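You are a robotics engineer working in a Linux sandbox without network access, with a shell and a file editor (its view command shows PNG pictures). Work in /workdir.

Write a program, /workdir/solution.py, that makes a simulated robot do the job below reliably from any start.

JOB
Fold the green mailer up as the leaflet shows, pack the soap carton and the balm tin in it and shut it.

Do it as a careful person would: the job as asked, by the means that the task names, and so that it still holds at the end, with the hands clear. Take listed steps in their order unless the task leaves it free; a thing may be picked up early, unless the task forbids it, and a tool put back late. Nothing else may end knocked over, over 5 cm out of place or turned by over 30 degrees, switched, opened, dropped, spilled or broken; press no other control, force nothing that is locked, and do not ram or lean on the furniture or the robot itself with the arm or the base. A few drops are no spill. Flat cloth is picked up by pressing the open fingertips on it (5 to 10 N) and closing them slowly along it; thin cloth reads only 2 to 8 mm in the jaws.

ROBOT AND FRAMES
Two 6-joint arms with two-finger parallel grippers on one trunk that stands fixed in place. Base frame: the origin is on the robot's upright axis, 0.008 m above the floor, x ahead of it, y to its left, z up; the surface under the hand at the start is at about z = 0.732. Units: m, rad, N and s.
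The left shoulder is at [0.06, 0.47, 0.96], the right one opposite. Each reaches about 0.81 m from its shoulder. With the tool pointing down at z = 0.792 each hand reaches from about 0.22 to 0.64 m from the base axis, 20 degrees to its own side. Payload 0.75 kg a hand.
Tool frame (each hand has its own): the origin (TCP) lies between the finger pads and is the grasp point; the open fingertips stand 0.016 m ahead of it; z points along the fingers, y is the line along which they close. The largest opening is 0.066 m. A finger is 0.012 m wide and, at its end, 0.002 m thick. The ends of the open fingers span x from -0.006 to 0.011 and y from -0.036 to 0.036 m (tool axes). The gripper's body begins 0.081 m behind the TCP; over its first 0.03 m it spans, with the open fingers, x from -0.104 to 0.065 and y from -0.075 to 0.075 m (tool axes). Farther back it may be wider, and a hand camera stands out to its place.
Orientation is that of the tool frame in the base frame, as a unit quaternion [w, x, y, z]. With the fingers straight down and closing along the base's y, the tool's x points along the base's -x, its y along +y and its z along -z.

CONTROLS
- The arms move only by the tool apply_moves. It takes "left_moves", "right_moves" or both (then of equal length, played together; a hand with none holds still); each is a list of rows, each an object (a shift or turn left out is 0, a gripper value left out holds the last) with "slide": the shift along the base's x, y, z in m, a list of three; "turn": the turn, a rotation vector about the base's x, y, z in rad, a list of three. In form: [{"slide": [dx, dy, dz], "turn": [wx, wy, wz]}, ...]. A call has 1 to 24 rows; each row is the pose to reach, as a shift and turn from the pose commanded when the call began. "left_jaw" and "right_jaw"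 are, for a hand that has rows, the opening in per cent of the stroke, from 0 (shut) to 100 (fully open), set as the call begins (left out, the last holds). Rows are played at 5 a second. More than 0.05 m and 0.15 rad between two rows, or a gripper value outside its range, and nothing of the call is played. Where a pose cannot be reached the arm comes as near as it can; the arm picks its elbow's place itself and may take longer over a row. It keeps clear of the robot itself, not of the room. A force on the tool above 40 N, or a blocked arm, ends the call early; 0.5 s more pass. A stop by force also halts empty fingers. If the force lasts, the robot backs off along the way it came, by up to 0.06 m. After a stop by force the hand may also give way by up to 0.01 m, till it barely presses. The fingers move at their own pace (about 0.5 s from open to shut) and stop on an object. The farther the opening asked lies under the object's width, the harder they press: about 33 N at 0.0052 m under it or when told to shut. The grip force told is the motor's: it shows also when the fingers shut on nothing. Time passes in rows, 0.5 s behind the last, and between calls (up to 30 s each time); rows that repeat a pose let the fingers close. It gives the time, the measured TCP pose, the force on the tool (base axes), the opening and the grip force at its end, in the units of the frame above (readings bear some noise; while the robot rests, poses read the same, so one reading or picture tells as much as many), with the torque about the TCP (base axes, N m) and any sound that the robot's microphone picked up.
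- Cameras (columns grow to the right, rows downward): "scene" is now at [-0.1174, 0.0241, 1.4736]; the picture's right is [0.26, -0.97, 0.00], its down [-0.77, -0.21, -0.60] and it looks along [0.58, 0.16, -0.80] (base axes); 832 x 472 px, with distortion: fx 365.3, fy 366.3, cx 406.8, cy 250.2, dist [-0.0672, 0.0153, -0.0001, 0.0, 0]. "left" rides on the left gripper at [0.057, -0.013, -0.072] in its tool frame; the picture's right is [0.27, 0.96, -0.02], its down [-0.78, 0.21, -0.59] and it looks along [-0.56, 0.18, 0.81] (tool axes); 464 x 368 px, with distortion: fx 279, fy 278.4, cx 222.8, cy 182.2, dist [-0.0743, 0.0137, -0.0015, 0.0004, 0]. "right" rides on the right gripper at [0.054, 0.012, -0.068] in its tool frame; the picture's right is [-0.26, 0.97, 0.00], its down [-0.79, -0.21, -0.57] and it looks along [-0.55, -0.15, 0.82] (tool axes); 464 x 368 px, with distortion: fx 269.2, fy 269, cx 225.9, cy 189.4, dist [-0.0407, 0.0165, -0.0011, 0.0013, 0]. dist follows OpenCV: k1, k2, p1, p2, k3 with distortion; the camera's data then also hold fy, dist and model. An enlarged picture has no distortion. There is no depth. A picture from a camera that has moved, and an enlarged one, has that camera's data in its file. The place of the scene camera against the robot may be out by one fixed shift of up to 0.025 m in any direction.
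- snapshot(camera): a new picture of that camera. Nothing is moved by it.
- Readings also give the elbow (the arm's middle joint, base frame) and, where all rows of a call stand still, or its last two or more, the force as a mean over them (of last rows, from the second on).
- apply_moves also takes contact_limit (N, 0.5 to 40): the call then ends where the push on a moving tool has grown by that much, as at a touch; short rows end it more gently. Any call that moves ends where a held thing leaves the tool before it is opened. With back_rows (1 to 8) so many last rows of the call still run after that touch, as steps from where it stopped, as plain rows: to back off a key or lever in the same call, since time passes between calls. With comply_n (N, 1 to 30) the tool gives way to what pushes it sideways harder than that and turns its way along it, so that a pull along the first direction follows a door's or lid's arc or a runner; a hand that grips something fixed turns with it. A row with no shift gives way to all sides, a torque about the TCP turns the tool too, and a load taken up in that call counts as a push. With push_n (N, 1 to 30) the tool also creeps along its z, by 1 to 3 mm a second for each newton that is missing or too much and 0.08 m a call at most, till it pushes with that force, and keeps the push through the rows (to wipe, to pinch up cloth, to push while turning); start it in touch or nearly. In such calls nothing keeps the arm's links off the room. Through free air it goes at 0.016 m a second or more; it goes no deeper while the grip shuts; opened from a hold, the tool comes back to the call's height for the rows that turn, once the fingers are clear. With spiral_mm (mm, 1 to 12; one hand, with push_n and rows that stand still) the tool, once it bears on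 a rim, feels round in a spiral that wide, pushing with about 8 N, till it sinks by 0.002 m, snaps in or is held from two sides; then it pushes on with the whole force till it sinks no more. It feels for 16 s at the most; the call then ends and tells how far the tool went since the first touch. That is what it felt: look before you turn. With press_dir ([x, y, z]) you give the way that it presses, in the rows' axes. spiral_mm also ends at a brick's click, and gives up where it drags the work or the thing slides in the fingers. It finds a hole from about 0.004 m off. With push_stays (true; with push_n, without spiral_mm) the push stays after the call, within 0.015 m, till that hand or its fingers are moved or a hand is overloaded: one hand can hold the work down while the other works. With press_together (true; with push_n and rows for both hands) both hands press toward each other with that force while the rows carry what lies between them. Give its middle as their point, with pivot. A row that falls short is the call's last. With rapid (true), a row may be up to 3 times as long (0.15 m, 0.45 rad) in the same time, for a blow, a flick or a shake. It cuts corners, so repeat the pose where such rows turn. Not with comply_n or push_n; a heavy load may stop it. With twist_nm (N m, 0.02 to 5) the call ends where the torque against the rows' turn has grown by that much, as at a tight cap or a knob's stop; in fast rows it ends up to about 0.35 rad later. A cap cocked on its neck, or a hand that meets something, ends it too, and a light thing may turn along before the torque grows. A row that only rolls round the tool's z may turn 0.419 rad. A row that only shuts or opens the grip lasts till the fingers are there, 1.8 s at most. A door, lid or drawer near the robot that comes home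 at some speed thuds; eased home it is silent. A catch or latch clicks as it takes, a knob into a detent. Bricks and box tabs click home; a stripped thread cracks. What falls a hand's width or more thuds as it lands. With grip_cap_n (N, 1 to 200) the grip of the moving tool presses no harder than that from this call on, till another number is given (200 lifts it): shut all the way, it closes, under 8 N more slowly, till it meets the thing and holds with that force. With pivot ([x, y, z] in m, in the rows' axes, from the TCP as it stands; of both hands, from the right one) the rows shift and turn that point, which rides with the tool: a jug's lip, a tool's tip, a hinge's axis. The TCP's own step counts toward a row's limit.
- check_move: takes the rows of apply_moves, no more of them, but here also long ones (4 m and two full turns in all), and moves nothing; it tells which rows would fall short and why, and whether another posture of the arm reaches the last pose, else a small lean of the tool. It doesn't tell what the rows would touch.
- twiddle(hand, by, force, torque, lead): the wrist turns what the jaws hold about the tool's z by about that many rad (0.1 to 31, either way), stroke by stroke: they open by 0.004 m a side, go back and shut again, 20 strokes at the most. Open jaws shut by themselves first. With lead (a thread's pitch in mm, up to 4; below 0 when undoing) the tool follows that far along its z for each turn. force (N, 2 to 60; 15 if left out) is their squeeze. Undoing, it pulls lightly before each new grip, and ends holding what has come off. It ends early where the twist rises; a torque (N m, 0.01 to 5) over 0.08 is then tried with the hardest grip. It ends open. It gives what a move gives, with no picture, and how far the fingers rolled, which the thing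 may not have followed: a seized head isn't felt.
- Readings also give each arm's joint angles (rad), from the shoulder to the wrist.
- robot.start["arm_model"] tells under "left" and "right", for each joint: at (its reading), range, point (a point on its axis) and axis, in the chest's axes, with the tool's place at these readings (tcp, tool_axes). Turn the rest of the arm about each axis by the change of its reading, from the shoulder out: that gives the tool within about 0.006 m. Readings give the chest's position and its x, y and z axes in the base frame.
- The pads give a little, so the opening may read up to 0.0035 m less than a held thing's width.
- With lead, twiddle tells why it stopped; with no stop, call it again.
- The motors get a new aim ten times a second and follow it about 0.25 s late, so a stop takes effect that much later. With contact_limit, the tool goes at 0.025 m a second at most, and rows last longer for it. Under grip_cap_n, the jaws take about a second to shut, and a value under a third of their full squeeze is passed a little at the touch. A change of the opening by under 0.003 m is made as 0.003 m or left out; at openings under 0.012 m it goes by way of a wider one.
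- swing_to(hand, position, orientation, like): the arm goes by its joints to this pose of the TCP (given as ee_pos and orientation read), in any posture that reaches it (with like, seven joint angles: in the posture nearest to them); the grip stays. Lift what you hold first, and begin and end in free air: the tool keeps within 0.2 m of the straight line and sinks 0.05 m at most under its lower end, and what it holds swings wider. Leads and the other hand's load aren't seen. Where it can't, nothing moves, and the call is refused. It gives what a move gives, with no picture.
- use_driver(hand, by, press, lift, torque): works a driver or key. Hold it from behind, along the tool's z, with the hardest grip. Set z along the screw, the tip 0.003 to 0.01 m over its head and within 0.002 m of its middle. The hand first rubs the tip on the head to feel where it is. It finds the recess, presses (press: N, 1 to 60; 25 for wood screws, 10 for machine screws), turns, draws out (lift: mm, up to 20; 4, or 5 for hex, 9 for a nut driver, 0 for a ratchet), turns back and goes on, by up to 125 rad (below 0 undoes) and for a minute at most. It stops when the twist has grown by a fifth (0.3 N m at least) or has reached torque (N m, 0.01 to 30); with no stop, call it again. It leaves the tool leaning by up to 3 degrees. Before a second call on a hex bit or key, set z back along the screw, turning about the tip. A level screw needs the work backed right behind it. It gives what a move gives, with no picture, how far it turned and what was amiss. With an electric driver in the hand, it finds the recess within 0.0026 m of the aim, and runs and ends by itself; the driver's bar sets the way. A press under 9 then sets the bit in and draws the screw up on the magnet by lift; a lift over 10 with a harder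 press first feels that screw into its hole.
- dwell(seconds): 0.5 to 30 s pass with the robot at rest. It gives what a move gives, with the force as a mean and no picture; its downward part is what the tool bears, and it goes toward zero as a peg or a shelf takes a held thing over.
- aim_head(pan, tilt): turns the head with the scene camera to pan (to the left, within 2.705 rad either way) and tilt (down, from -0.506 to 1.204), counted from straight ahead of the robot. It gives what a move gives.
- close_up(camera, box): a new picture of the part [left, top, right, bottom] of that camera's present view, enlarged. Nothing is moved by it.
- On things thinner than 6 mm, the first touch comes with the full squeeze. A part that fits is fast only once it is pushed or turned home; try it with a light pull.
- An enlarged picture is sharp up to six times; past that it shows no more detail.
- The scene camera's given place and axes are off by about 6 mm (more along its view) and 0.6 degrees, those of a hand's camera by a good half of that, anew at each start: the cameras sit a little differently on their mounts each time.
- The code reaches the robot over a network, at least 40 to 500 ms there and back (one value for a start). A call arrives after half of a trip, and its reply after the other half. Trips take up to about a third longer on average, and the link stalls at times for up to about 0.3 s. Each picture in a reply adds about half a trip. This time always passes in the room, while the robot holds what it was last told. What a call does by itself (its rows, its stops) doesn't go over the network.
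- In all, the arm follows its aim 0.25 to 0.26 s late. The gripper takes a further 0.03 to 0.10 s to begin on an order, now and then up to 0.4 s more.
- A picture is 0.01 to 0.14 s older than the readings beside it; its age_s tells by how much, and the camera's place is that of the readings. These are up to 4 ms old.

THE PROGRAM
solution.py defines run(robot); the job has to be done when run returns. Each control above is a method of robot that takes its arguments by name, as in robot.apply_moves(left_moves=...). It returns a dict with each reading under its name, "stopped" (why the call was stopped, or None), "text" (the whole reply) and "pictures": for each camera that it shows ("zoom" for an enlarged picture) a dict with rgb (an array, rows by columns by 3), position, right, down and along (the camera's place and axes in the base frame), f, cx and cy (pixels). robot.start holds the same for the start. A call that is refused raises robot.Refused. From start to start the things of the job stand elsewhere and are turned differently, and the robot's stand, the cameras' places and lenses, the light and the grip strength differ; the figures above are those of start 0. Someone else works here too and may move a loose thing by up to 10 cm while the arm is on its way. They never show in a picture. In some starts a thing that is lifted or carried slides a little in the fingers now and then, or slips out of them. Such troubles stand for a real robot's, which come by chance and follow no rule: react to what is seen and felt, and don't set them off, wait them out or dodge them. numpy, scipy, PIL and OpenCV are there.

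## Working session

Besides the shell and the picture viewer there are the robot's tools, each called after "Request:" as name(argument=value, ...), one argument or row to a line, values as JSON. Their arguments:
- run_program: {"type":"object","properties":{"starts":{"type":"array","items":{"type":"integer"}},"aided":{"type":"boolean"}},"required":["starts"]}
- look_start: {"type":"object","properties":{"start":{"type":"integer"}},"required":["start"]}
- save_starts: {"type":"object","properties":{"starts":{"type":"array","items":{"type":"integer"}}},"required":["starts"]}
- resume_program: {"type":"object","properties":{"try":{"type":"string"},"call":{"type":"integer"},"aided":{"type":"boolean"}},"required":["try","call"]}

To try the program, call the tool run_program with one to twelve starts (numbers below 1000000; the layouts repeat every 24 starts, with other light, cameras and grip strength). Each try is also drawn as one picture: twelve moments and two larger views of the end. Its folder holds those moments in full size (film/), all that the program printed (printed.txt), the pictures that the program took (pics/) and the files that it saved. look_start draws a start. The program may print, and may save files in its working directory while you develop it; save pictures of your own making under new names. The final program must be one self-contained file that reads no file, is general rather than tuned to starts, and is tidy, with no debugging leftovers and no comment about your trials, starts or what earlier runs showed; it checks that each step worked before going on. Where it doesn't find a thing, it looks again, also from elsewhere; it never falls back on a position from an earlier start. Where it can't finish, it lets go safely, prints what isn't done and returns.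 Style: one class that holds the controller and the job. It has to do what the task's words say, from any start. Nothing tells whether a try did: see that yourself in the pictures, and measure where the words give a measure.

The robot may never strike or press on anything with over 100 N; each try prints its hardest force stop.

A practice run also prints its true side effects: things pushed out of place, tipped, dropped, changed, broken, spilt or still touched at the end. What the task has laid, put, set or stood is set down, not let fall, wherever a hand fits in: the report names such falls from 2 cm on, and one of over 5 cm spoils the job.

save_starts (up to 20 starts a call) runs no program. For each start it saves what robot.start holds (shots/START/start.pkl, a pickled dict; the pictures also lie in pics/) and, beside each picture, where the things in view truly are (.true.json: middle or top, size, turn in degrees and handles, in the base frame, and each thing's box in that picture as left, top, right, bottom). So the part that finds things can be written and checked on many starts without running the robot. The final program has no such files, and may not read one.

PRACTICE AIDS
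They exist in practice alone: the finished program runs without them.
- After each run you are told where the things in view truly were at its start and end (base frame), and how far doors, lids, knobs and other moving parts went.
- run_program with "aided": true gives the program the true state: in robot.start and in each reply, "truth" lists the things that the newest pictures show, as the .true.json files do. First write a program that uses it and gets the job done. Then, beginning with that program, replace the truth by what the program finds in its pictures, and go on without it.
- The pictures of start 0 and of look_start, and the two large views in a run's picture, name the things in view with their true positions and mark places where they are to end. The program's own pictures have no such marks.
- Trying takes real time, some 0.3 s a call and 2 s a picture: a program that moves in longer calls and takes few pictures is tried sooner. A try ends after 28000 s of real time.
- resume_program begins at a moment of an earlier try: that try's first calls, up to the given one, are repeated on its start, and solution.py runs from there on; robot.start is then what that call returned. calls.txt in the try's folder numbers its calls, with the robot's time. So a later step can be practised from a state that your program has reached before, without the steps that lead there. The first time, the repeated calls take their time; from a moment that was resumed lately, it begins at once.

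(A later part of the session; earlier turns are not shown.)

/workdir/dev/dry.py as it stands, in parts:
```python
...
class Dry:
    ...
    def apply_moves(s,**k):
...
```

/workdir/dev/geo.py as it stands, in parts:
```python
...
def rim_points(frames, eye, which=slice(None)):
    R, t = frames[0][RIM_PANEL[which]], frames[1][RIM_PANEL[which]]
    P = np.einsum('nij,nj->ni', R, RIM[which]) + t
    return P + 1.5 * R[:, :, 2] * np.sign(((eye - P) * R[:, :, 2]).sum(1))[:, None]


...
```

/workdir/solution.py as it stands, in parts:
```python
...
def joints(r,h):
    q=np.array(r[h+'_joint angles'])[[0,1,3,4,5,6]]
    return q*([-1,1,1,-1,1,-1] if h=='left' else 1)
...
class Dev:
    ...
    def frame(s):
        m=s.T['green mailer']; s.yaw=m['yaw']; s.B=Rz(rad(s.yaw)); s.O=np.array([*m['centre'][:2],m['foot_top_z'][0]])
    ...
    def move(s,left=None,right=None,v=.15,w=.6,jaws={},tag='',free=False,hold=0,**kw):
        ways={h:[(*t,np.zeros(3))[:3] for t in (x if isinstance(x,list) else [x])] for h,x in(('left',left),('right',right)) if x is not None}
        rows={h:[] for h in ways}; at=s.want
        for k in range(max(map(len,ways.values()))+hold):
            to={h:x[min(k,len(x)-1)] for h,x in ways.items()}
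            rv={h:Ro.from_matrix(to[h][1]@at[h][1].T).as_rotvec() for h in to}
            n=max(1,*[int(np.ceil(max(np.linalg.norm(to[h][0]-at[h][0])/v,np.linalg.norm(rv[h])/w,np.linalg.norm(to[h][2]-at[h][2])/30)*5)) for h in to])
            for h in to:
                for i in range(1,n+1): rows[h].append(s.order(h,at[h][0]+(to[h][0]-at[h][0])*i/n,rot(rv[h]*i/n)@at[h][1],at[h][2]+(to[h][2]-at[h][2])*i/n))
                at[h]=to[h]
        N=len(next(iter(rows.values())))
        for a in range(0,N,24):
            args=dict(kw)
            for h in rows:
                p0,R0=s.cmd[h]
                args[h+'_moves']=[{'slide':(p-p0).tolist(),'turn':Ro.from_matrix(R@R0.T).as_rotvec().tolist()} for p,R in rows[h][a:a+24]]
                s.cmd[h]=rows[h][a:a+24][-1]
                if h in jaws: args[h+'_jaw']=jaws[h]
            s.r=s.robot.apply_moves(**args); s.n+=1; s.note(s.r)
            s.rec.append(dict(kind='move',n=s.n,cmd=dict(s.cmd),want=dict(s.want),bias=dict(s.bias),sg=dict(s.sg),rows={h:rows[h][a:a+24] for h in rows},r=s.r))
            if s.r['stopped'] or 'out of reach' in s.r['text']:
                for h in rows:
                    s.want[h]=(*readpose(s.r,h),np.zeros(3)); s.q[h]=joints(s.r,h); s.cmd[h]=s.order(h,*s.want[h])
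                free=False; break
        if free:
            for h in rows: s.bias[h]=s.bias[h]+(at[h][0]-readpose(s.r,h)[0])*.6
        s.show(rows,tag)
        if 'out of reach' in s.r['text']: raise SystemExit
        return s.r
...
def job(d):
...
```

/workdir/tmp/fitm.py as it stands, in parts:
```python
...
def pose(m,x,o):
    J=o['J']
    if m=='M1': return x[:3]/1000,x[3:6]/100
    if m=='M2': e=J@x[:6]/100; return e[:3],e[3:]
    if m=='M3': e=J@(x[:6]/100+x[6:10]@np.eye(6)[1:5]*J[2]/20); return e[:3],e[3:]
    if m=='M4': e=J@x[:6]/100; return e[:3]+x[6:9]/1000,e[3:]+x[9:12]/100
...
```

View /workdir/tmp/m.png

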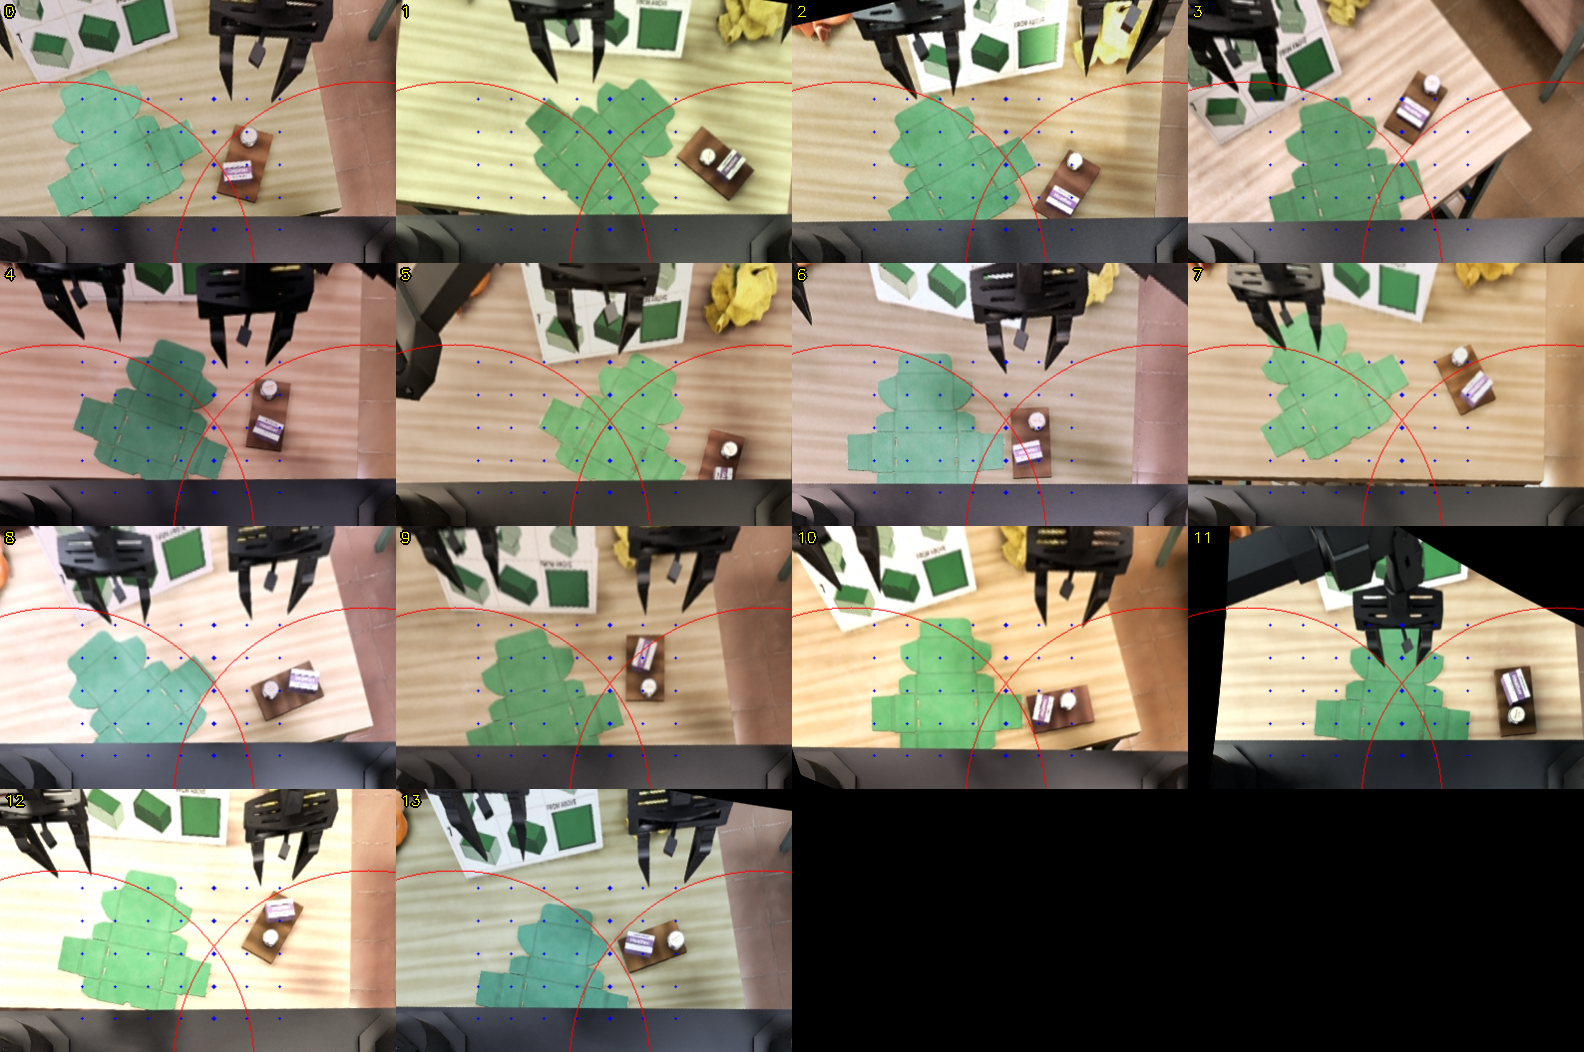

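```bash
cd /workdir; python3 -c "
import pickle
rec=pickle.load(open('runs/025_start1/rec.pkl','rb'))
r=[x for x in rec if x['kind']=='move'][3]['r']
print({k:(v if k not in('truth','pictures','text') else len(v)) for k,v in r.items()}); print(r['text'][:900])
z=[x for x in rec if x['kind']=='zoom'][0]['pic']; print({k:(v if k!='rgb' else v.shape) for k,v in z.items()})
s=pickle.load(open('shots/0/start.pkl','rb')); print([j['range'] for j in s['arm_model']['right']['joints']] if 'joints' in s['arm_model']['right'] else s['arm_model']['right'])
"; ls runs/025_start1; head -5 runs/025_start1/calls.txt | cut -c1-200; tail -3 runs/025_start1/calls.txt | cut -c1-200; du -sh runs
```

```text
{'stopped': None, 'text': 844, 'clock': 156.1, 'left_ee_pos': [0.3548, 0.05, 0.7951], 'left_orientation': [0.027, -0.315, 0.945, -0.077], 'left_contact_force': [-9.4, 12.5, 2.6], 'left_moment': [-0.11, -0.21, -0.06], 'left_gripper_width': 0.0, 'left_grasp_force': 19.9, 'left_joint angles': [0.962, 0.663, 0.0, 1.499, -0.007, 0.815, 1.607], 'left_elbow': [0.193, 0.28, 1.16], 'right_ee_pos': [0.458, -0.1006, 0.7534], 'right_orientation': [0.281, -0.595, 0.716, 0.232], 'right_contact_force': [2.2, 1.3, 16.8], 'right_moment': [0.42, 0.28, 0.1], 'right_gripper_width': 0.0, 'right_grasp_force': 19.5, 'right_joint angles': [0.565, 0.773, 0.0, 1.686, 1.361, 0.529, -1.998], 'right_elbow': [0.2729, -0.3351, 1.1331], "left joints allow a turn about the tool's z of": [4.538, -1.396], 'chest position': [-0.0004, 0.0001, 0.96], 'chest axes': [[1.0, 0.0, 0.0003], [0.0, 1.0, -0.0001], [-0.0003, 0.0001, 1.0]], 'head pan, tilt': [0.08, 0.972], 'truth': 16, 'pictures': 0}
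clock: 156.1
left_ee_pos: [0.3548, 0.05, 0.7951]
left_orientation: [0.027, -0.315, 0.945, -0.077]
left_contact_force: [-9.4, 12.5, 2.6]
left_moment: [-0.11, -0.21, -0.06]
left_gripper_width: 0.0
left_grasp_force: 19.9
left_joint angles: [0.962, 0.663, 0.0, 1.499, -0.007, 0.815, 1.607]
left_elbow: [0.193, 0.28, 1.16]
right_ee_pos: [0.458, -0.1006, 0.7534]
right_orientation: [0.281, -0.595, 0.716, 0.232]
right_contact_force: [2.2, 1.3, 16.8]
right_moment: [0.42, 0.28, 0.1]
right_gripper_width: 0.0
right_grasp_force: 19.5
right_joint angles: [0.565, 0.773, 0.0, 1.686, 1.361, 0.529, -1.998]
right_elbow: [0.2729, -0.3351, 1.1331]
left joints allow a turn about the tool's z of: [4.538, -1.396]
chest position: [-0.0004, 0.0001, 0.96]
chest axes: [[1.0, 0.0, 0.0003], [0.0, 1.0, -0.0001], [-0.0003, 0.0001, 1.0]]
head pan, tilt: [0.08, 0.972]
{'position': array([-0.1191,  0.0074,  1.4692]), 'right': array([ 8.040e-02, -9.968e-01,  2.000e-04]), 'down': array([-0.8232, -0.0665, -0.5638]), 'along': array([ 0.562 ,  0.0452, -0.8259]), 'f': 1973.2, 'cx': 464.3, 'cy': 219.2, 'age_s': 0.103, 'rgb': (474, 832, 3)}
{'at': [1.08141, 0.44052, 0.0, 0.9992, 0.00052, 1.72037, 1.07582], 'range': [[-3.05433, 3.05433], [-1.81514, 1.22173], [0.0, 0.0], [0.03491, 3.10669], [-3.05433, 3.05433], [-1.8326, 2.19911], [-3.05433, 3.05433]], 'point': [[0.06, -0.47, -0.0481], [0.06, -0.47, 0.0], [0.06, -0.47, 0.0], [0.1454, -0.3096, 0.246], [0.2386, -0.1345, 0.2721], [0.2852, -0.047, 0.2852], [0.2843, -0.0487, 0.1804]], 'axis': [[0.0, 0.0, 1.0], [-0.8827, 0.47, 0.0], [0.0, 0.0, 0.0], [-0.8827, 0.47, 0.0], [0.466, 0.8751, 0.1307], [-0.8827, 0.47, 0.0006], [-0.0092, -0.016, -0.9998]], 'slides': [False, False, False, False, False, False, False], 'tcp': [0.2835, -0.0502, 0.0855], 'tool_axes': [[-1.0, -0.0049, 0.0085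], [-0.005, 0.9999, -0.016], [-0.0084, -0.016, -0.9998]]}
calls.txt
film
film.png
log.txt
pics
printed.txt
rec.pkl
solution.py
1 1.3 s aim_head
2 1.4 s snapshot
3 4.9 s apply_moves
4 6.1 s apply_moves
5 7.6 s apply_moves
96 224.2 s close_up
97 227.1 s apply_moves
98 257.7 s dwell
322M	runs
```

```bash
cd /workdir; mkdir -p src; cat > src/a_model.py <<'E'
"""Folds the green mailer, packs the soap carton and the balm tin in it and shuts it.

Lengths are in mm. The mailer's own axes: X to its right, Y toward its lid, Z up, from the middle of its base.
"""
import cv2
import numpy as np
from scipy.spatial.transform import Rotation

rad = np.radians
X, Y, Z = np.eye(3)
SIDE = {'left': -1, 'right': 1}
OTHER = {'left': 'right', 'right': 'left'}

SHOULDER = {'left': np.array([60., 470, 960]), 'right': np.array([60., -470, 960])}
UPPER_ARM, FOREARM, HAND = np.array([59.55, 0, 300]), 300., 199.8
TOOL_AXES = np.array([[0., 0, 1], [0, 1, 0], [-1, 0, 0]])
JOINT_LOW = np.array([-3.0, -1.78, .15, -3.0, .2, -3.0])
JOINT_HIGH = np.array([3.0, 1.2, 3.05, 3.0, 2.15, 3.0])
STICTION = np.array([2, 11, 7.5, 2.5, 3.6, 3.5]) / 1e3
SAG = np.array([0, 30, 36, 38, 20, 0]) / 1e6
STIFFNESS = np.array([120, 265, 250, 130, 170, 20]) * 1e3
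STROKE = 66.
FINGERTIP = np.array([4., 0, 16])
FINGER_EDGES = np.array([[(14.4, 13.3, -9), (9.1, 3.1, 16)], [(8.1, .2, 16), (.6, .2, 16)], [(-.4, .2, 16), (-9.4, 2.7, -9)]])

# Parts of the estimated state: the mailer's place and turn, its creases, and the errors of cameras and arms.
POSE, FOLDS, SCENE = np.arange(4), np.arange(4, 20), np.arange(20, 26)
MOUNT = {'left': np.arange(26, 32), 'right': np.arange(32, 38)}
ARM = {'left': np.arange(38, 60), 'right': np.arange(60, 82)}


def rot(vector):
    return cv2.Rodrigues(np.array(vector, float))[0]


def rotvec(matrix):
    return Rotation.from_matrix(matrix).as_rotvec()


def unit(v):
    return v / np.linalg.norm(v, axis=-1, keepdims=True)


def toward(a, b, degrees):
    """The direction a turned toward the direction b."""
    return a * np.cos(rad(degrees)) + b * np.sin(rad(degrees))


def forward(hand, q):
    """Place and axes of the TCP at the joint angles q, and the Jacobian."""
    R, p, axes, points = np.eye(3), SHOULDER[hand], [], []
    for angle, axis, link in zip(q - [0, 0, np.pi / 2, 0, 0, 0], (Z, Y, Y, X, Y, X),
                                 (0 * X, UPPER_ARM, FOREARM * X, 0 * X, 0 * X, HAND * X)):
        axes.append(R @ axis)
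        points.append(p)
        R = R @ rot(axis * angle)
        p = p + R @ link
    return p, R @ TOOL_AXES, np.c_[np.cross(axes, p - points), axes].T


def inverse(hand, p, R):
    wrist = p - R[:, 2] * HAND - SHOULDER[hand]
    span, upper, bend = np.linalg.norm(wrist), np.linalg.norm(UPPER_ARM), np.arctan2(UPPER_ARM[0], UPPER_ARM[2])
    pan = np.arctan2(wrist[1], wrist[0])
    lift = np.arccos(wrist[2] / span) - bend - np.arccos(min(1, (upper ** 2 + span ** 2 - FOREARM ** 2) / (2 * upper * span)))
    elbow = bend + np.arccos(min(1, (span ** 2 - upper ** 2 - FOREARM ** 2) / (2 * upper * FOREARM)))
    M = (rot(Z * pan) @ rot(Y * (lift + elbow - np.pi / 2))).T @ R @ TOOL_AXES.T
    return np.array([pan, lift, elbow, np.arctan2(M[1, 0], -M[2, 0]), np.arccos(np.clip(M[0, 0], -1, 1)),
                     np.arctan2(M[0, 1], M[0, 2])])


def error_modes(hand, p, R):
    """How the tool shifts and turns with local play, joint offsets, sag and the arm's seat on the trunk."""
    J = forward(hand, inverse(hand, p, R))[2]
    seat = np.eye(6)
    seat[:3, 3:] = np.cross(np.eye(3), p - SHOULDER[hand]).T
    return np.c_[np.diag([1.5] * 3 + [.005] * 3), J * [.015, .015, .015, .04, .03, .04],
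                 (J * J[2])[:, 1:5] * 2e-5, seat * ([4] * 3 + [.012] * 3)]


def die_cut():
    """The panels of the flat blank: parent, a point on the crease, the crease's axis, outline."""
    def whole(half):
        return half + [(-x, y) for x, y in half[::-1] if x]
    panels = {
        'base': (None, (0, 0), X, whole([(93.2, -58), (93.2, 58)])),
        'front': ('base', (0, -56.5), -X, whole(
            [(0, -109), (5.5, -110.5), (9.5, -114.5), (11, -120), (91.5, -120), (91.5, -56.5)])),
        'back': ('base', (0, 56.5), X, whole([(91.5, 56.5), (91.5, 119.8)])),
        'lid': ('back', (0, 119.6), X, whole([(83.3, 119.6), (83.3, 229.5)])),
        'tuck': ('lid', (0, 229.5), X, whole([(78, 229.5), (78, 262), (76.3, 271), (71.2, 279.2), (63, 284.3), (54, 286)]))}
    ear = [(90, 59), (139, 59), (143.8, 63.5), (143.8, 101.5), (119, 115.5), (90, 117.3)]
    wing = [(81.8, 122), (91, 124), (104, 130), (116, 140), (127, 153.5), (137, 168), (137, 203.5), (81.8, 222.9)]
    for side, s in SIDE.items():
        for name, parent, crease, outline in (
                ('front ear', 'front', 90, [(x, -y) for x, y in ear[::-1]]),
                ('back ear', 'back', 90, ear),
                ('wing', 'lid', 81.8, wing),
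                ('outer', 'base', 93.2, [(93.2, -58.2), (157.7, -58.2), (157.7, 58.2), (93.2, 58.2)]),
                ('top', side + ' outer', 156.2, [(156.2, -54), (163.1, -54), (163.1, 54), (156.2, 54)]),
                ('inner', side + ' top', 163.1, [(163.1, -54), (225.7, -51), (225.7, 51), (163.1, 54)])):
            panels[f'{side} {name}'] = (parent, (s * crease, 0), -s * Y, [(s * x, y) for x, y in outline[::s]])
    return {name: (parent, np.array([*point, 0.]), axis, np.array(outline, float))
            for name, (parent, point, axis, outline) in panels.items()}


def rim_samples(step=6):
    rows = []
    for k, (_, _, _, outline) in enumerate(PANELS.values()):
        for a, b in zip(outline, np.roll(outline, -1, 0)):
            n = int(np.linalg.norm(b - a) / step + .3)
            rows += [(k, *(a + (b - a) * (i + .5) / n), 0, *unit(b - a), 0) for i in range(n)]
    rows = np.array(rows)
    return rows[:, 0].astype(int), rows[:, 1:4], rows[:, 4:]


PANELS = die_cut()
NAMES = list(PANELS)
CREASE = dict(zip(NAMES[1:], FOLDS))
RIM_PANEL, RIM, RIM_ALONG = rim_samples()
STENCIL = np.array([cv2.fillPoly(np.zeros((700, 700), np.uint8), [np.int32((panel[3] + 350) * 16)], 1, shift=4)
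                    for panel in PANELS.values()], bool)


def panel_frames(pose, folds):
    """For each panel the turn and shift that take it from the flat blank to where it is."""
    frames = {'base': (rot(Z * rad(pose[3])), pose[:3] + 1.5 * Z)}
    for name, angle in zip(CREASE, folds):
        parent, point, axis, _ = PANELS[name]
        R, t = frames[parent]
        turned = R @ rot(axis * rad(angle))
        frames[name] = turned, t + (R - turned) @ point
    return [np.array(part) for part in zip(*frames.values())]


def cast(frames, eye, rays):
    """The panel that each ray meets first, or -1."""
    R, t = frames
    start = np.einsum('kj,kji->ki', eye - t, R)[:, None]
    way = rays @ R
    depth = -start[..., 2] / (way[..., 2] + 1e-12)
    spot = np.clip(start + depth[..., None] * way + 350.5, 0, 699).astype(int)
    hit = STENCIL[np.arange(len(R))[:, None], spot[..., 1], spot[..., 0]] & (depth > 0)
    return np.where(hit.any(0), np.where(hit, depth, np.inf).argmin(0), -1)


def project(pic, points):
    """Pixels of points given in the camera's axes."""
    x, y = (points[..., i] / np.maximum(points[..., 2], 1) for i in (0, 1))
    k1, k2, p1, p2, _ = pic.get('dist', [0] * 5)
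    r = x * x + y * y
    s = 1 + k1 * r + k2 * r * r
    x, y = x * s + 2 * p1 * x * y + p2 * (r + 2 * x * x), y * s + p1 * (r + 2 * y * y) + 2 * p2 * x * y
    pixels = np.stack([pic['f'] * x + pic['cx'], pic.get('fy', pic['f']) * y + pic['cy']], -1)
    return np.where(r[..., None] < 3, pixels, -1e3)


def unproject(pic, pixels):
    lens = np.array([[pic['f'], 0, pic['cx']], [0, pic.get('fy', pic['f']), pic['cy']], [0, 0, 1]])
    flat = cv2.undistortPoints(np.array(pixels, float).reshape(-1, 1, 2), lens, np.array(pic.get('dist', [0] * 5), float))
    return np.c_[flat[:, 0], np.ones(len(flat))]


def sample(image, pixels):
    pixels = pixels.astype(np.float32)
    return cv2.remap(image, pixels[..., 0], pixels[..., 1], cv2.INTER_LINEAR)


def smooth(pic):
    return cv2.GaussianBlur(pic['rgb'].astype(np.float32), (0, 0), .8)


def card_score(rgb):
    """1 on green card, -1 on anything else that is bright, 0 on the dark robot."""
    red, green, blue = np.moveaxis(rgb, -1, 0)
    return np.where((green > 1.12 * red + 4) & (green > blue + 3), 1, np.where(rgb.max(-1) > 90, -1, 0)).astype(np.float32)


def peak(score, slope, steps):
    """Where along each row the slope is steepest among the places that the score allows."""
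    best = np.clip(score.argmax(1), 1, len(steps) - 2)
    a, b, c = (slope[np.arange(len(best)), best + i] for i in (-1, 0, 1))
    return steps[best] + (steps[1] - steps[0]) * np.clip((a - c) / (2 * np.minimum(a - 2 * b + c, -1e-6)), -1, 1)


def rim_points(frames, eye, which=slice(None)):
    """Points of the panels' outlines on the faces turned to the eye, and which faces these are."""
    R, t = (part[RIM_PANEL[which]] for part in frames)
    points = np.einsum('nij,nj->ni', R, RIM[which]) + t
    face = np.sign(((eye - points) * R[:, :, 2]).sum(1))[:, None]
    return points + 1.5 * R[:, :, 2] * face, face


def find_edges(pic, frames, eye, axes, reach):
    """Rim samples on the mailer's silhouette with the pixel where each is seen and the outline's normal there."""
    points, face = rim_points(frames, eye)
    pixels = project(pic, (points - eye) @ axes)
    along = project(pic, (points + np.einsum('nij,nj->ni', frames[0][RIM_PANEL], RIM_ALONG) - eye) @ axes) - pixels
    normal = unit(along[:, ::-1] * [-1, 1] + 1e-9) * face
    depth = (points - eye) @ axes[:, 2]
    gap = normal * np.maximum(3, 3 * pic['f'] / np.maximum(depth, 30))[:, None]
    k = np.flatnonzero((pixels > 4).all(1) & (pixels + 5 < pic['rgb'].shape[1::-1]).all(1) & (depth > 30)
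                       & (cast(frames, eye, unproject(pic, pixels - gap) @ axes.T) == RIM_PANEL)
                       & (cast(frames, eye, unproject(pic, pixels + 1.5 * gap) @ axes.T) < 0))
    if not len(k):
        return k, pixels[k], normal[k]
    steps = np.arange(-reach - 5, reach + 5.1, .5)
    rgb = sample(smooth(pic), pixels[k, None] + steps[:, None] * normal[k, None])
    green, card = rgb[..., 1] - rgb[..., 0], card_score(rgb)
    drop = green[:, 8:-12] - green[:, 12:-8]
    score = np.where((card[:, 4:-16] > 0) & (card[:, 20:] < 0), drop, 0) * (1 - .3 * np.abs(steps[10:-10]) / reach)
    seen = pixels[k] + peak(score, drop, steps[10:-10])[:, None] * normal[k]
    good = score.max(1) > 8
    return k[good], seen[good], (normal / np.maximum(1, pic['f'] / np.maximum(depth, 30))[:, None])[k][good]


E
cat > src/b_core.py <<'E'
class MailerPacker:
    """Keeps one estimate of the mailer and of the robot's own errors, and works from it."""

    def __init__(self, robot):
        self.robot = robot
        self.reading = robot.start
        self.state = np.zeros(82)
        self.state[POSE] = 0, 0, 732, 0
        self.cov = np.diag(np.r_[100, 100, 15, 30, [.1] * 16, [15] * 3, [.012] * 3,
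                                 ([2.5, 2.5, 3.5] + [.005] * 3) * 2, [1] * 44] ** 2.)
        self.scene = robot.start['pictures']['scene']
        self.goal, self.command, self.joints, self.drift, self.trim = {}, {}, {}, {}, {}
        for hand in SIDE:
            self.trim[hand] = np.zeros(6)
            self.resume(hand)

    # Estimate

    def read_pose(self, hand):
        return (np.array(self.reading[hand + '_ee_pos']) * 1000,
                Rotation.from_quat(np.roll(self.reading[hand + '_orientation'], -1)).as_matrix())

    def true_pose(self, hand):
        p, R = self.read_pose(hand)
        error = error_modes(hand, p, R) @ self.state[ARM[hand]]
        return p + error[:3], rot(error[3:]) @ R

    def opening(self, hand):
        return self.reading[hand + '_gripper_width'] * 1000

    def fold(self, name):
        return self.state[CREASE[name]]

    def box_axes(self):
        return rot(Z * rad(self.state[3]))

    def world(self, point):
        return self.state[:3] + self.box_axes() @ point

    def local(self, point):
        return (point - self.state[:3]) @ self.box_axes()

    def view(self, camera, pic):
        """A picture, its camera's place and axes as a function of the state, and the parts of the state in that."""
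        eye, axes = np.array(pic['position']) * 1000, np.c_[pic['right'], pic['down'], pic['along']]
        if camera == 'scene':
            return pic, lambda x: (eye + x[SCENE[:3]], rot(x[SCENE[3:]]) @ axes), SCENE
        p, R = self.read_pose(camera)
        modes = error_modes(camera, p, R)

        def place(x):
            error, mount = modes @ x[ARM[camera]], x[MOUNT[camera]]
            tool = rot(error[3:]) @ R
            return p + error[:3] + tool @ ((eye - p) @ R + mount[:3]), tool @ rot(mount[3:]) @ R.T @ axes
        return pic, place, np.r_[MOUNT[camera], ARM[camera]]

    def picture(self, camera):
        return self.view(camera, self.robot.snapshot(camera=camera)['pictures'][camera])

    def close_up(self, points, margin):
        eye, axes = self.view('scene', self.scene)[1](self.state)
        pixels = project(self.scene, (points - eye) @ axes)
        size = self.scene['rgb'].shape[1::-1]
        box = np.r_[np.clip(pixels.min(0) - margin, 0, size), np.clip(pixels.max(0) + margin, 0, size)]
        return self.view('scene', self.robot.close_up(camera='scene', box=box.astype(int).tolist())['pictures']['zoom'])

    def update(self, match, parts, reaches):
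        """Robust iterated Kalman update; match(reach) seeks edges and gives their misfit as a function of the state."""
        prior, known = self.state.copy(), np.linalg.inv(self.cov)
        for reach in reaches:
            misfit = match(reach)
            start, r = self.state.copy(), misfit(self.state)
            J = np.zeros((len(r), len(start)))
            for i in parts:
                J[:, i] = (misfit(start + 1e-5 * np.eye(len(start))[i]) - r) / 1e-5
            for scale in np.linspace(reach / 3, reach / 6, 5):
                weight = 1 / (1 + ((r + J @ (self.state - start)) / scale) ** 2) / (reach / 3) ** 2
                total = known + (J.T * weight) @ J
                self.state = start - np.linalg.solve(total, (J.T * weight) @ r + known @ (start - prior))
        self.cov = np.linalg.inv(total)
        return np.abs(misfit(self.state)) < 1.2

    def fit_fingers(self, hand, pic):
        """Finds how the hand's camera sits on its mount from the open fingers' outlines."""
        p, R = self.read_pose(hand)
        eye, axes = (np.array(pic['position']) * 1000 - p) @ R, R.T @ np.c_[pic['right'], pic['down'], pic['along']]
        edges = FINGER_EDGES + Y * self.opening(hand) / 2
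        edges = np.r_[edges, edges[:, ::-1] * [1, -1, 1]]
        along = np.repeat(edges[:, 1] - edges[:, 0], 8, 0)
        points = np.repeat(edges[:, 0], 8, 0) + along * np.tile(np.linspace(.12, .88, 8), len(edges))[:, None]

        def pixels(x, points):
            return project(pic, (points - eye - x[MOUNT[hand][:3]]) @ rot(x[MOUNT[hand][3:]]) @ axes)

        def match(reach):
            at = pixels(self.state, points)
            normal = unit((pixels(self.state, points + .01 * along) - at)[:, ::-1] * [-1, 1])
            steps = np.arange(-reach - 1, reach + 1.1, .5)
            light = sample(smooth(pic).max(2), at[:, None] + steps[:, None] * normal[:, None])
            rise = light[:, 4:] - light[:, :-4]
            seen = at + peak(rise / (40 + np.minimum.accumulate(light[:, ::-1], 1)[:, :3:-1]), rise, steps[2:-2])[:, None] * normal
            return lambda x: ((pixels(x, points) - seen) * normal).sum(1)
        return self.update(match, MOUNT[hand], (25, 20, 10, 5, 3)).mean() > .7

    def fit_mailer(self, views, reaches):
        def match(reach):
            frames = panel_frames(self.state[POSE], self.state[FOLDS])
            edges = [find_edges(pic, frames, *place(self.state), reach) for pic, place, _ in views]

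            def misfit(x):
                frames, rows = panel_frames(x[POSE], x[FOLDS]), []
                for (pic, place, _), (k, seen, normal) in zip(views, edges):
                    eye, axes = place(x)
                    rows.append(((project(pic, (rim_points(frames, eye, k)[0] - eye) @ axes) - seen) * normal).sum(1))
                return np.concatenate(rows)
            return misfit
        before = self.state, self.cov
        fits = self.update(match, np.unique(np.concatenate([POSE, FOLDS] + [view[2] for view in views])), reaches)
        if fits.sum() < max(25, .55 * len(fits)):
            self.state, self.cov = before
            return False
        return True

    def seek_mailer(self, turns):
        """Searches the table for the place where the mailer, folded as it is, covers the most green."""
        pic, place, _ = view = self.picture('scene')
        eye, axes = place(self.state)
        score = card_score(smooth(pic))
        R, t = panel_frames(np.zeros(4), self.state[FOLDS])
        k, y, x = np.nonzero(STENCIL[:, 14::16, 14::16])
        points = np.einsum('nij,nj->ni', R[k], np.c_[x * 16 - 336, y * 16 - 336, 0 * k]) + t[k]
        spots = np.array([(x, y, self.state[2]) for x in range(150, 620, 12) for y in range(-250, 480, 12)])
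        sums = np.array([sample(score, project(pic, (spots[:, None] + points @ rot(Z * rad(turn)).T - eye) @ axes)).sum(1)
                         for turn in turns])
        turn, spot = np.unravel_index(sums.argmax(), sums.shape)
        self.state[POSE] = *spots[spot], turns[turn]
        self.expect(shift=30)
        return self.fit_mailer([view], (12, 8, 5, 3))

    def expect(self, folds=None, spread=10, shift=3):
        """Notes what a step should have done to the creases, and that the mailer may have slid."""
        for name, angle in (folds or {}).items():
            self.state[CREASE[name]] = angle
            self.cov[CREASE[name], CREASE[name]] += spread ** 2
        self.cov[POSE, POSE] += np.square([shift, shift, 0, shift / 2])

    def look(self, *cameras, reaches=(24, 16, 10, 6, 4, 3)):
        frames = panel_frames(self.state[POSE], self.state[FOLDS])
        views = []
        for camera in cameras or ['scene']:
            if camera == 'scene':
                views.append(self.close_up(rim_points(frames, Z)[0], 20))
            else:
                self.cov[ARM[camera][:6], ARM[camera][:6]] += .3 ** 2
                views.append(self.picture(camera))
        return self.fit_mailer(views, reaches)

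    # Motion

    def at(self, point, pointing, closing, finger=0., force=(0, 0, 0)):
        """The pose that puts the fingertips (or the one at tool y = finger) at a point of the mailer's frame."""
        z = unit(pointing)
        y = unit(closing - z * (z @ closing))
        R = self.box_axes() @ np.c_[np.cross(y, z), y, z]
        return self.world(point) - R @ (FINGERTIP + finger * Y), R, self.box_axes() @ force

    def posture(self, hand, p, R):
        """The joint readings at which the tool truly has this pose."""
        error = np.zeros(6)
        for _ in range(2):
            error = error_modes(hand, p - error[:3], rot(-error[3:]) @ R) @ self.state[ARM[hand]]
        return inverse(hand, p - error[:3], rot(-error[3:]) @ R)

    def order(self, hand, p, R, force):
        """The command that brings the soft joints to this pose and presses there with this force."""
        q = self.posture(hand, p, R)
        J = forward(hand, q)[2]
        q = q + self.trim[hand] + force @ J[:3] / STIFFNESS
        self.drift[hand] = np.clip(self.drift[hand] + (q - self.joints[hand]) / .003, -1, 1)
        self.joints[hand] = q
        return forward(hand, q + STICTION * self.drift[hand] + SAG * J[2])[:2]

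    def resume(self, hand):
        """Takes up the hand where it stands."""
        self.goal[hand] = *self.true_pose(hand), np.zeros(3)
        self.joints[hand], self.drift[hand] = inverse(hand, *self.read_pose(hand)) + self.trim[hand], np.zeros(6)
        self.command[hand] = self.order(hand, *self.goal[hand])

    def move(self, ways, speed=120., jaws=None, **options):
        """Takes each hand through its poses, in step with the other."""
        rows = {hand: [] for hand in ways}
        for k in range(max(map(len, ways.values()))):
            legs = {}
            for hand, way in ways.items():
                (p, R, force), (p0, R0, force0) = way[min(k, len(way) - 1)], self.goal[hand]
                legs[hand] = p - p0, rotvec(R @ R0.T), force - force0
            n = 1 + int(5 * (np.linalg.norm(list(legs.values()), axis=2) / [speed, min(.6, speed / 120), 25]).max())
            for hand, (shift, turn, push) in legs.items():
                p, R, force = self.goal[hand]
                for s in np.arange(1, n + 1) / n:
                    self.goal[hand] = p + s * shift, rot(s * turn) @ R, force + s * push
                    rows[hand].append(self.order(hand, *self.goal[hand]))
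        for first in range(0, max(map(len, rows.values())), 24):
            for hand in rows:
                part, (p0, R0) = rows[hand][first:first + 24], self.command[hand]
                options[hand + '_moves'] = [{'slide': ((p - p0) / 1000).tolist(), 'turn': rotvec(R @ R0.T).tolist()}
                                            for p, R in part]
                self.command[hand] = part[-1]
                if jaws is not None:
                    options[hand + '_jaw'] = 100 * jaws / STROKE
            self.reading = self.robot.apply_moves(**options)
            if self.reading['stopped'] or 'out of reach' in self.reading['text']:
                for hand in rows:
                    self.resume(hand)
                raise RuntimeError(f"a move was cut short ({self.reading['stopped'] or 'out of reach'})")

    def go(self, hand, *way, **options):
        self.move({hand: way or [self.goal[hand]]}, **options)

    def settle(self, hand, *way, **options):
        """Moves through free air and trims out what the joints lag behind."""
        self.go(hand, *way, **options)
        self.trim[hand] += .8 * (self.posture(hand, *self.goal[hand][:2]) - inverse(hand, *self.read_pose(hand)))

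    def swing(self, hand, pose, **options):
        """Goes to a pose by the joints."""
        a, b = inverse(hand, *self.goal[hand][:2]), inverse(hand, *pose[:2])
        way = [(*forward(hand, q)[:2], 0 * Z) for q in np.linspace(a, b, int(np.abs(b - a).max() / .08) + 2)[1:]]
        self.settle(hand, *way, speed=200, **options)

    def shifted(self, hand, shift):
        return self.goal[hand][0] + self.box_axes() @ shift, self.goal[hand][1], 0 * Z

E
cat > src/z_dev.py <<'E'


import pickle, base64, zlib, traceback
SHORT = {'left': 'L', 'right': 'R', 'front': 'f', 'back': 'b', 'wall': '', 'ear': 'E', 'outer': 'o', 'inner': 'i', 'top': 't', 'lid': 'lid', 'wing': 'W', 'tuck': 'tuck', 'flap': ''}
short = lambda n: ''.join(SHORT[w] for w in n.replace('lid wing', 'wing').split())
KEEP = 'state cov goal command joints drift trim'.split()


class Spy:
    def __init__(s, robot):
        s.r = robot; s.n = 0; s.T = {}; s.now = {}; s.start = robot.start; s.Refused = robot.Refused; s.note(robot.start)

    def note(s, r):
        if r.get('truth'): s.now = {}
        for t in r.get('truth', []):
            s.T[t['name']] = t
            if 'now' in t and 'mailer' in t['name']: s.now[short(t['name'][13:])] = t['now']

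    def __getattr__(s, name):
        def f(**k):
            r = getattr(s.r, name)(**k); s.n += 1; s.note(r); return r
        return f


class Dev(MailerPacker):
    verbose = True

    def __init__(s, robot):
        spy = Spy(robot); s.log = open('log.txt', 'w'); s.rec = []
        if SAVED:
            s.__dict__.update(pickle.loads(zlib.decompress(base64.b64decode(SAVED)))); s.robot = spy; spy.n = s.calls
        else:
            super().__init__(spy)

    def P(s, *a): print(s.robot.n, *a, file=s.log, flush=True)

    def mark(s, name):
        s.calls = s.robot.n; d = {k: v for k, v in s.__dict__.items() if k not in ('robot', 'log', 'rec')}
        d['scene'] = dict(s.scene, rgb=s.scene['rgb'] * 0); d['reading'] = dict(s.reading, pictures={}, truth=[], arm_model=0)
        open(f'mark_{name}.txt', 'w').write(base64.b64encode(zlib.compress(pickle.dumps(d))).decode()); s.P('=====', name)

    def truth(s):
        m = s.robot.T.get('green mailer')
        if not m: return ''
        return 'M%d,%d,%d,t%d ' % (m['centre'][0] * 1000, m['centre'][1] * 1000, m['yaw'], m['tilt']) + ' '.join(f'{k}={v:.0f}' for k, v in sorted(s.robot.now.items()) if abs(v) >= 1)

    def move(s, ways, **k):
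        try: super().move(ways, **k)
        finally:
            f = lambda v: ','.join('%d' % round(x) for x in v); t = ''
            for h in ways:
                p, R = s.true_pose(h); c, C, _ = s.goal[h]; a = s.local(p + R @ FINGERTIP)
                t += f"{h[0]} {f(a)} e{f(a - s.local(c + C @ FINGERTIP))} F{f(s.reading[h + '_contact_force'] @ s.box_axes())} w{s.opening(h):.0f} "
            extra = [l[:110] for l in s.reading['text'].split('\n') if any(w in l for w in ('sound', 'stopped', 'short', 'heard', 'click', 'reach'))]
            if s.verbose or extra: s.P(t + s.truth(), *extra)

    def update(s, *a):
        s.fits = super().update(*a); return s.fits

    def fit_mailer(s, views, reaches):
        before = s.state.copy(), s.cov.copy(); ok = super().fit_mailer(views, reaches); frames = panel_frames(s.state[POSE], s.state[FOLDS])
        for i, (pic, place, _) in enumerate(views):
            eye, axes = place(s.state); im = pic['rgb'][..., ::-1].copy()
            for uv in project(pic, (rim_points(frames, eye)[0] - eye) @ axes): cv2.circle(im, tuple(np.int32(uv + .5)), 1, (0, 0, 255), -1)
            for uv in find_edges(pic, frames, eye, axes, 3)[1]: cv2.circle(im, tuple(np.int32(uv + .5)), 1, (255, 0, 0), -1)
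            cv2.imwrite(f'fit_{s.robot.n:03d}_{i}.jpg', im)
            s.rec.append(dict(n=s.robot.n, pic=dict(pic, rgb=cv2.imencode('.jpg', pic['rgb'])[1]), eye=eye, axes=axes, before=before, after=s.state.copy(), now=dict(s.robot.now)))
        sd = np.sqrt(np.diag(s.cov))
        s.P('  fit' if ok else '  NOFIT', f'{s.fits.sum()}/{len(s.fits)}', '%.0f,%.0f,%.0f,%.0f' % tuple(s.state[POSE]),
            ' '.join(f'{short(n)}={s.fold(n):.0f}' + ('?' if sd[i] > 3 else '') for n, i in CREASE.items() if abs(s.fold(n)) >= 1), '|', s.truth())
        return ok

    def peek(s):
        s.close_up(np.array([s.world(np.array(p)) for p in ((-170, -80, 0), (170, -80, 0), (-170, 80, 150), (170, 80, 150))]), 5)


def run(robot):
    np.set_printoptions(precision=2, suppress=True, linewidth=200)
    d = Dev(robot)
    try: job(d)
    except Exception: d.P(traceback.format_exc()[-700:])
    finally: pickle.dump(d.rec, open('rec.pkl', 'wb'))
E
cat > mk <<'E'
#!/bin/bash
# mk JOB [RUN MARK]
cd /workdir
cat src/a_model.py src/b_core.py src/c_job.py src/z_dev.py jobs/$1.py > solution.py
if [ -n "$2" ]; then d=$(ls -d runs/$2_*); echo "SAVED='$(cat $d/mark_$3.txt)'" >> solution.py; echo "$(basename $d) call $(grep "===== $3\$" $d/log.txt | tail -1| cut -d' ' -f1)"; else echo "SAVED=None" >> solution.py; fi
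python3 -m py_compile solution.py
E
chmod +x mk; mkdir -p jobs; echo > src/c_job.py
cat > tmp/t1.py <<'E'
import sys,pickle,json,time,os; sys.path.insert(0,'/workdir'); os.chdir('/workdir/tmp')
from solution import *
np.set_printoptions(precision=1,suppress=True,linewidth=200)
class Fake:
    Refused=KeyError
    def __init__(s,i):
        s.start=pickle.load(open(f'/workdir/shots/{i}/start.pkl','rb')); s.start['truth']=json.load(open(f'/workdir/shots/{i}/pics/000_scene.true.json'))['things']
    def snapshot(s,camera): return s.start
for i in range(14):
    d=Dev(Fake(i)); t=time.time(); a=d.seek_mailer(np.arange(-180,180,8)); o=f'{i} {a} {d.fits.sum()}/{len(d.fits)} '
    for h in SIDE:
        d.fit_fingers(h,d.reading['pictures'][h]); o+=f'f{d.fits.sum()} '
        a=d.look(h,reaches=(40,30,20,12,6,3)); o+=f'{a} {d.fits.sum()}/{len(d.fits)} {d.state[ARM[h]][6:12]} '
    m=d.robot.T['green mailer']; print(o,d.state[POSE]-[m['centre'][0]*1e3,m['centre'][1]*1e3,m['foot_top_z'][0]*1e3,m['yaw']],round(time.time()-t))
E
echo > jobs/none.py; ./mk none; OMP_NUM_THREADS=1 python3 tmp/t1.py
```

```text
0 True 248/252 f48 True 113/113 [ 0.5 -0.2 -0.2 -2.1  0.4 -0.9] f48 True 55/55 [-0.2 -0.3  0.   0.7  0.4  0.9]  [ -1.8 -10.6   1.2  -0.2] 5
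1 True 228/233 f48 True 178/178 [ 0.5 -0.2 -0.1 -1.   0.   0.1] f48 True 43/43 [-0.2 -0.1 -0.1  0.6 -0.   0.7]  [ 1.5 -0.  -2.1  0.2] 5
2 True 210/212 f48 True 170/172 [ 0.3 -0.5 -0.3 -1.7 -0.  -0.5] f48 True 71/71 [ 0.2 -0.1  0.2 -0.2  0.3 -0.7]  [-2.6 -2.   1.4  0.2] 4
3 True 199/201 f47 True 133/134 [ 0.3  0.1  0.2  1.1  0.8 -0.2] f48 False 0/0 [0. 0. 0. 0. 0. 0.]  [-3.2  1.3 -2.1  1. ] 5
4 True 234/238 f48 True 166/169 [ 0.   0.3  0.3 -0.5  0.8  1.2] f48 True 58/58 [ 0.2  0.1  0.1 -0.5  0.  -0.6]  [-7.9 -4.  -6.3  0.4] 5
5 True 207/215 f48 True 183/183 [0.  0.  0.1 1.6 0.6 0.1] f46 True 34/34 [-0.4  0.2 -0.1 -1.  -0.7  0.6]  [-1.2 11.   1.6  0.5] 4
6 True 214/216 f48 True 76/77 [ 0.1 -0.3 -0.2  0.3 -0.3 -0.1] f48 True 33/33 [ 0.2 -0.2 -0.1 -0.6 -0.  -1.1]  [-1.8 -1.   2.9 -0.8] 5
7 True 246/250 f48 True 183/186 [-0.1 -0.1 -0.   0.3  0.2  0. ] f48 False 0/0 [0. 0. 0. 0. 0. 0.]  [-2.3  0.2 -0.1  0.2] 3
8 True 190/197 f48 True 157/159 [ 0.4  0.1 -0.1  0.6  0.4 -1.7] f48 True 48/48 [ 0.2  0.5  0.4 -1.1  0.7 -0.9]  [-1.9  6.2 -0.2 -0.2] 4
9 True 187/188 f48 True 97/98 [-0.   0.1  0.  -1.5  0.5  0.1] f48 True 54/54 [ 0.4 -0.2  0.1  0.1  0.4 -1.2]  [-6.9 -7.2 -3.3  0.5] 4
10 True 223/241 f48 True 170/170 [ 0.2  0.3  0.3 -1.5  1.1  1.1] f48 True 50/50 [-0.2 -0.   0.3  0.1  0.6  0.8]  [-9.3 -5.1 -6.9 -0.3] 5
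11 True 148/148 f48 True 152/153 [ 0.2  0.  -0.1  0.6 -0.2 -0.7] f48 True 55/56 [ 0.1  0.1  0.1  0.5  0.1 -0.1]  [ 3.8  2.3 -1.3 -0.6] 4
12 True 256/259 f48 True 154/156 [ 0.4 -0.2 -0.2 -0.2 -0.2 -0.8] f48 True 51/54 [ 0.6  0.1  0.1 -1.1 -0.3 -1.9]  [ 1.   1.9  1.7 -0.4] 5
13 True 176/178 f48 True 133/134 [ 0.5  0.2  0.3 -1.1  1.2 -0.1] f48 True 38/39 [ 0.1  0.1  0.5 -0.3  1.  -0.9]  [-8.9 -2.1 -4.5 -0.2] 5
```

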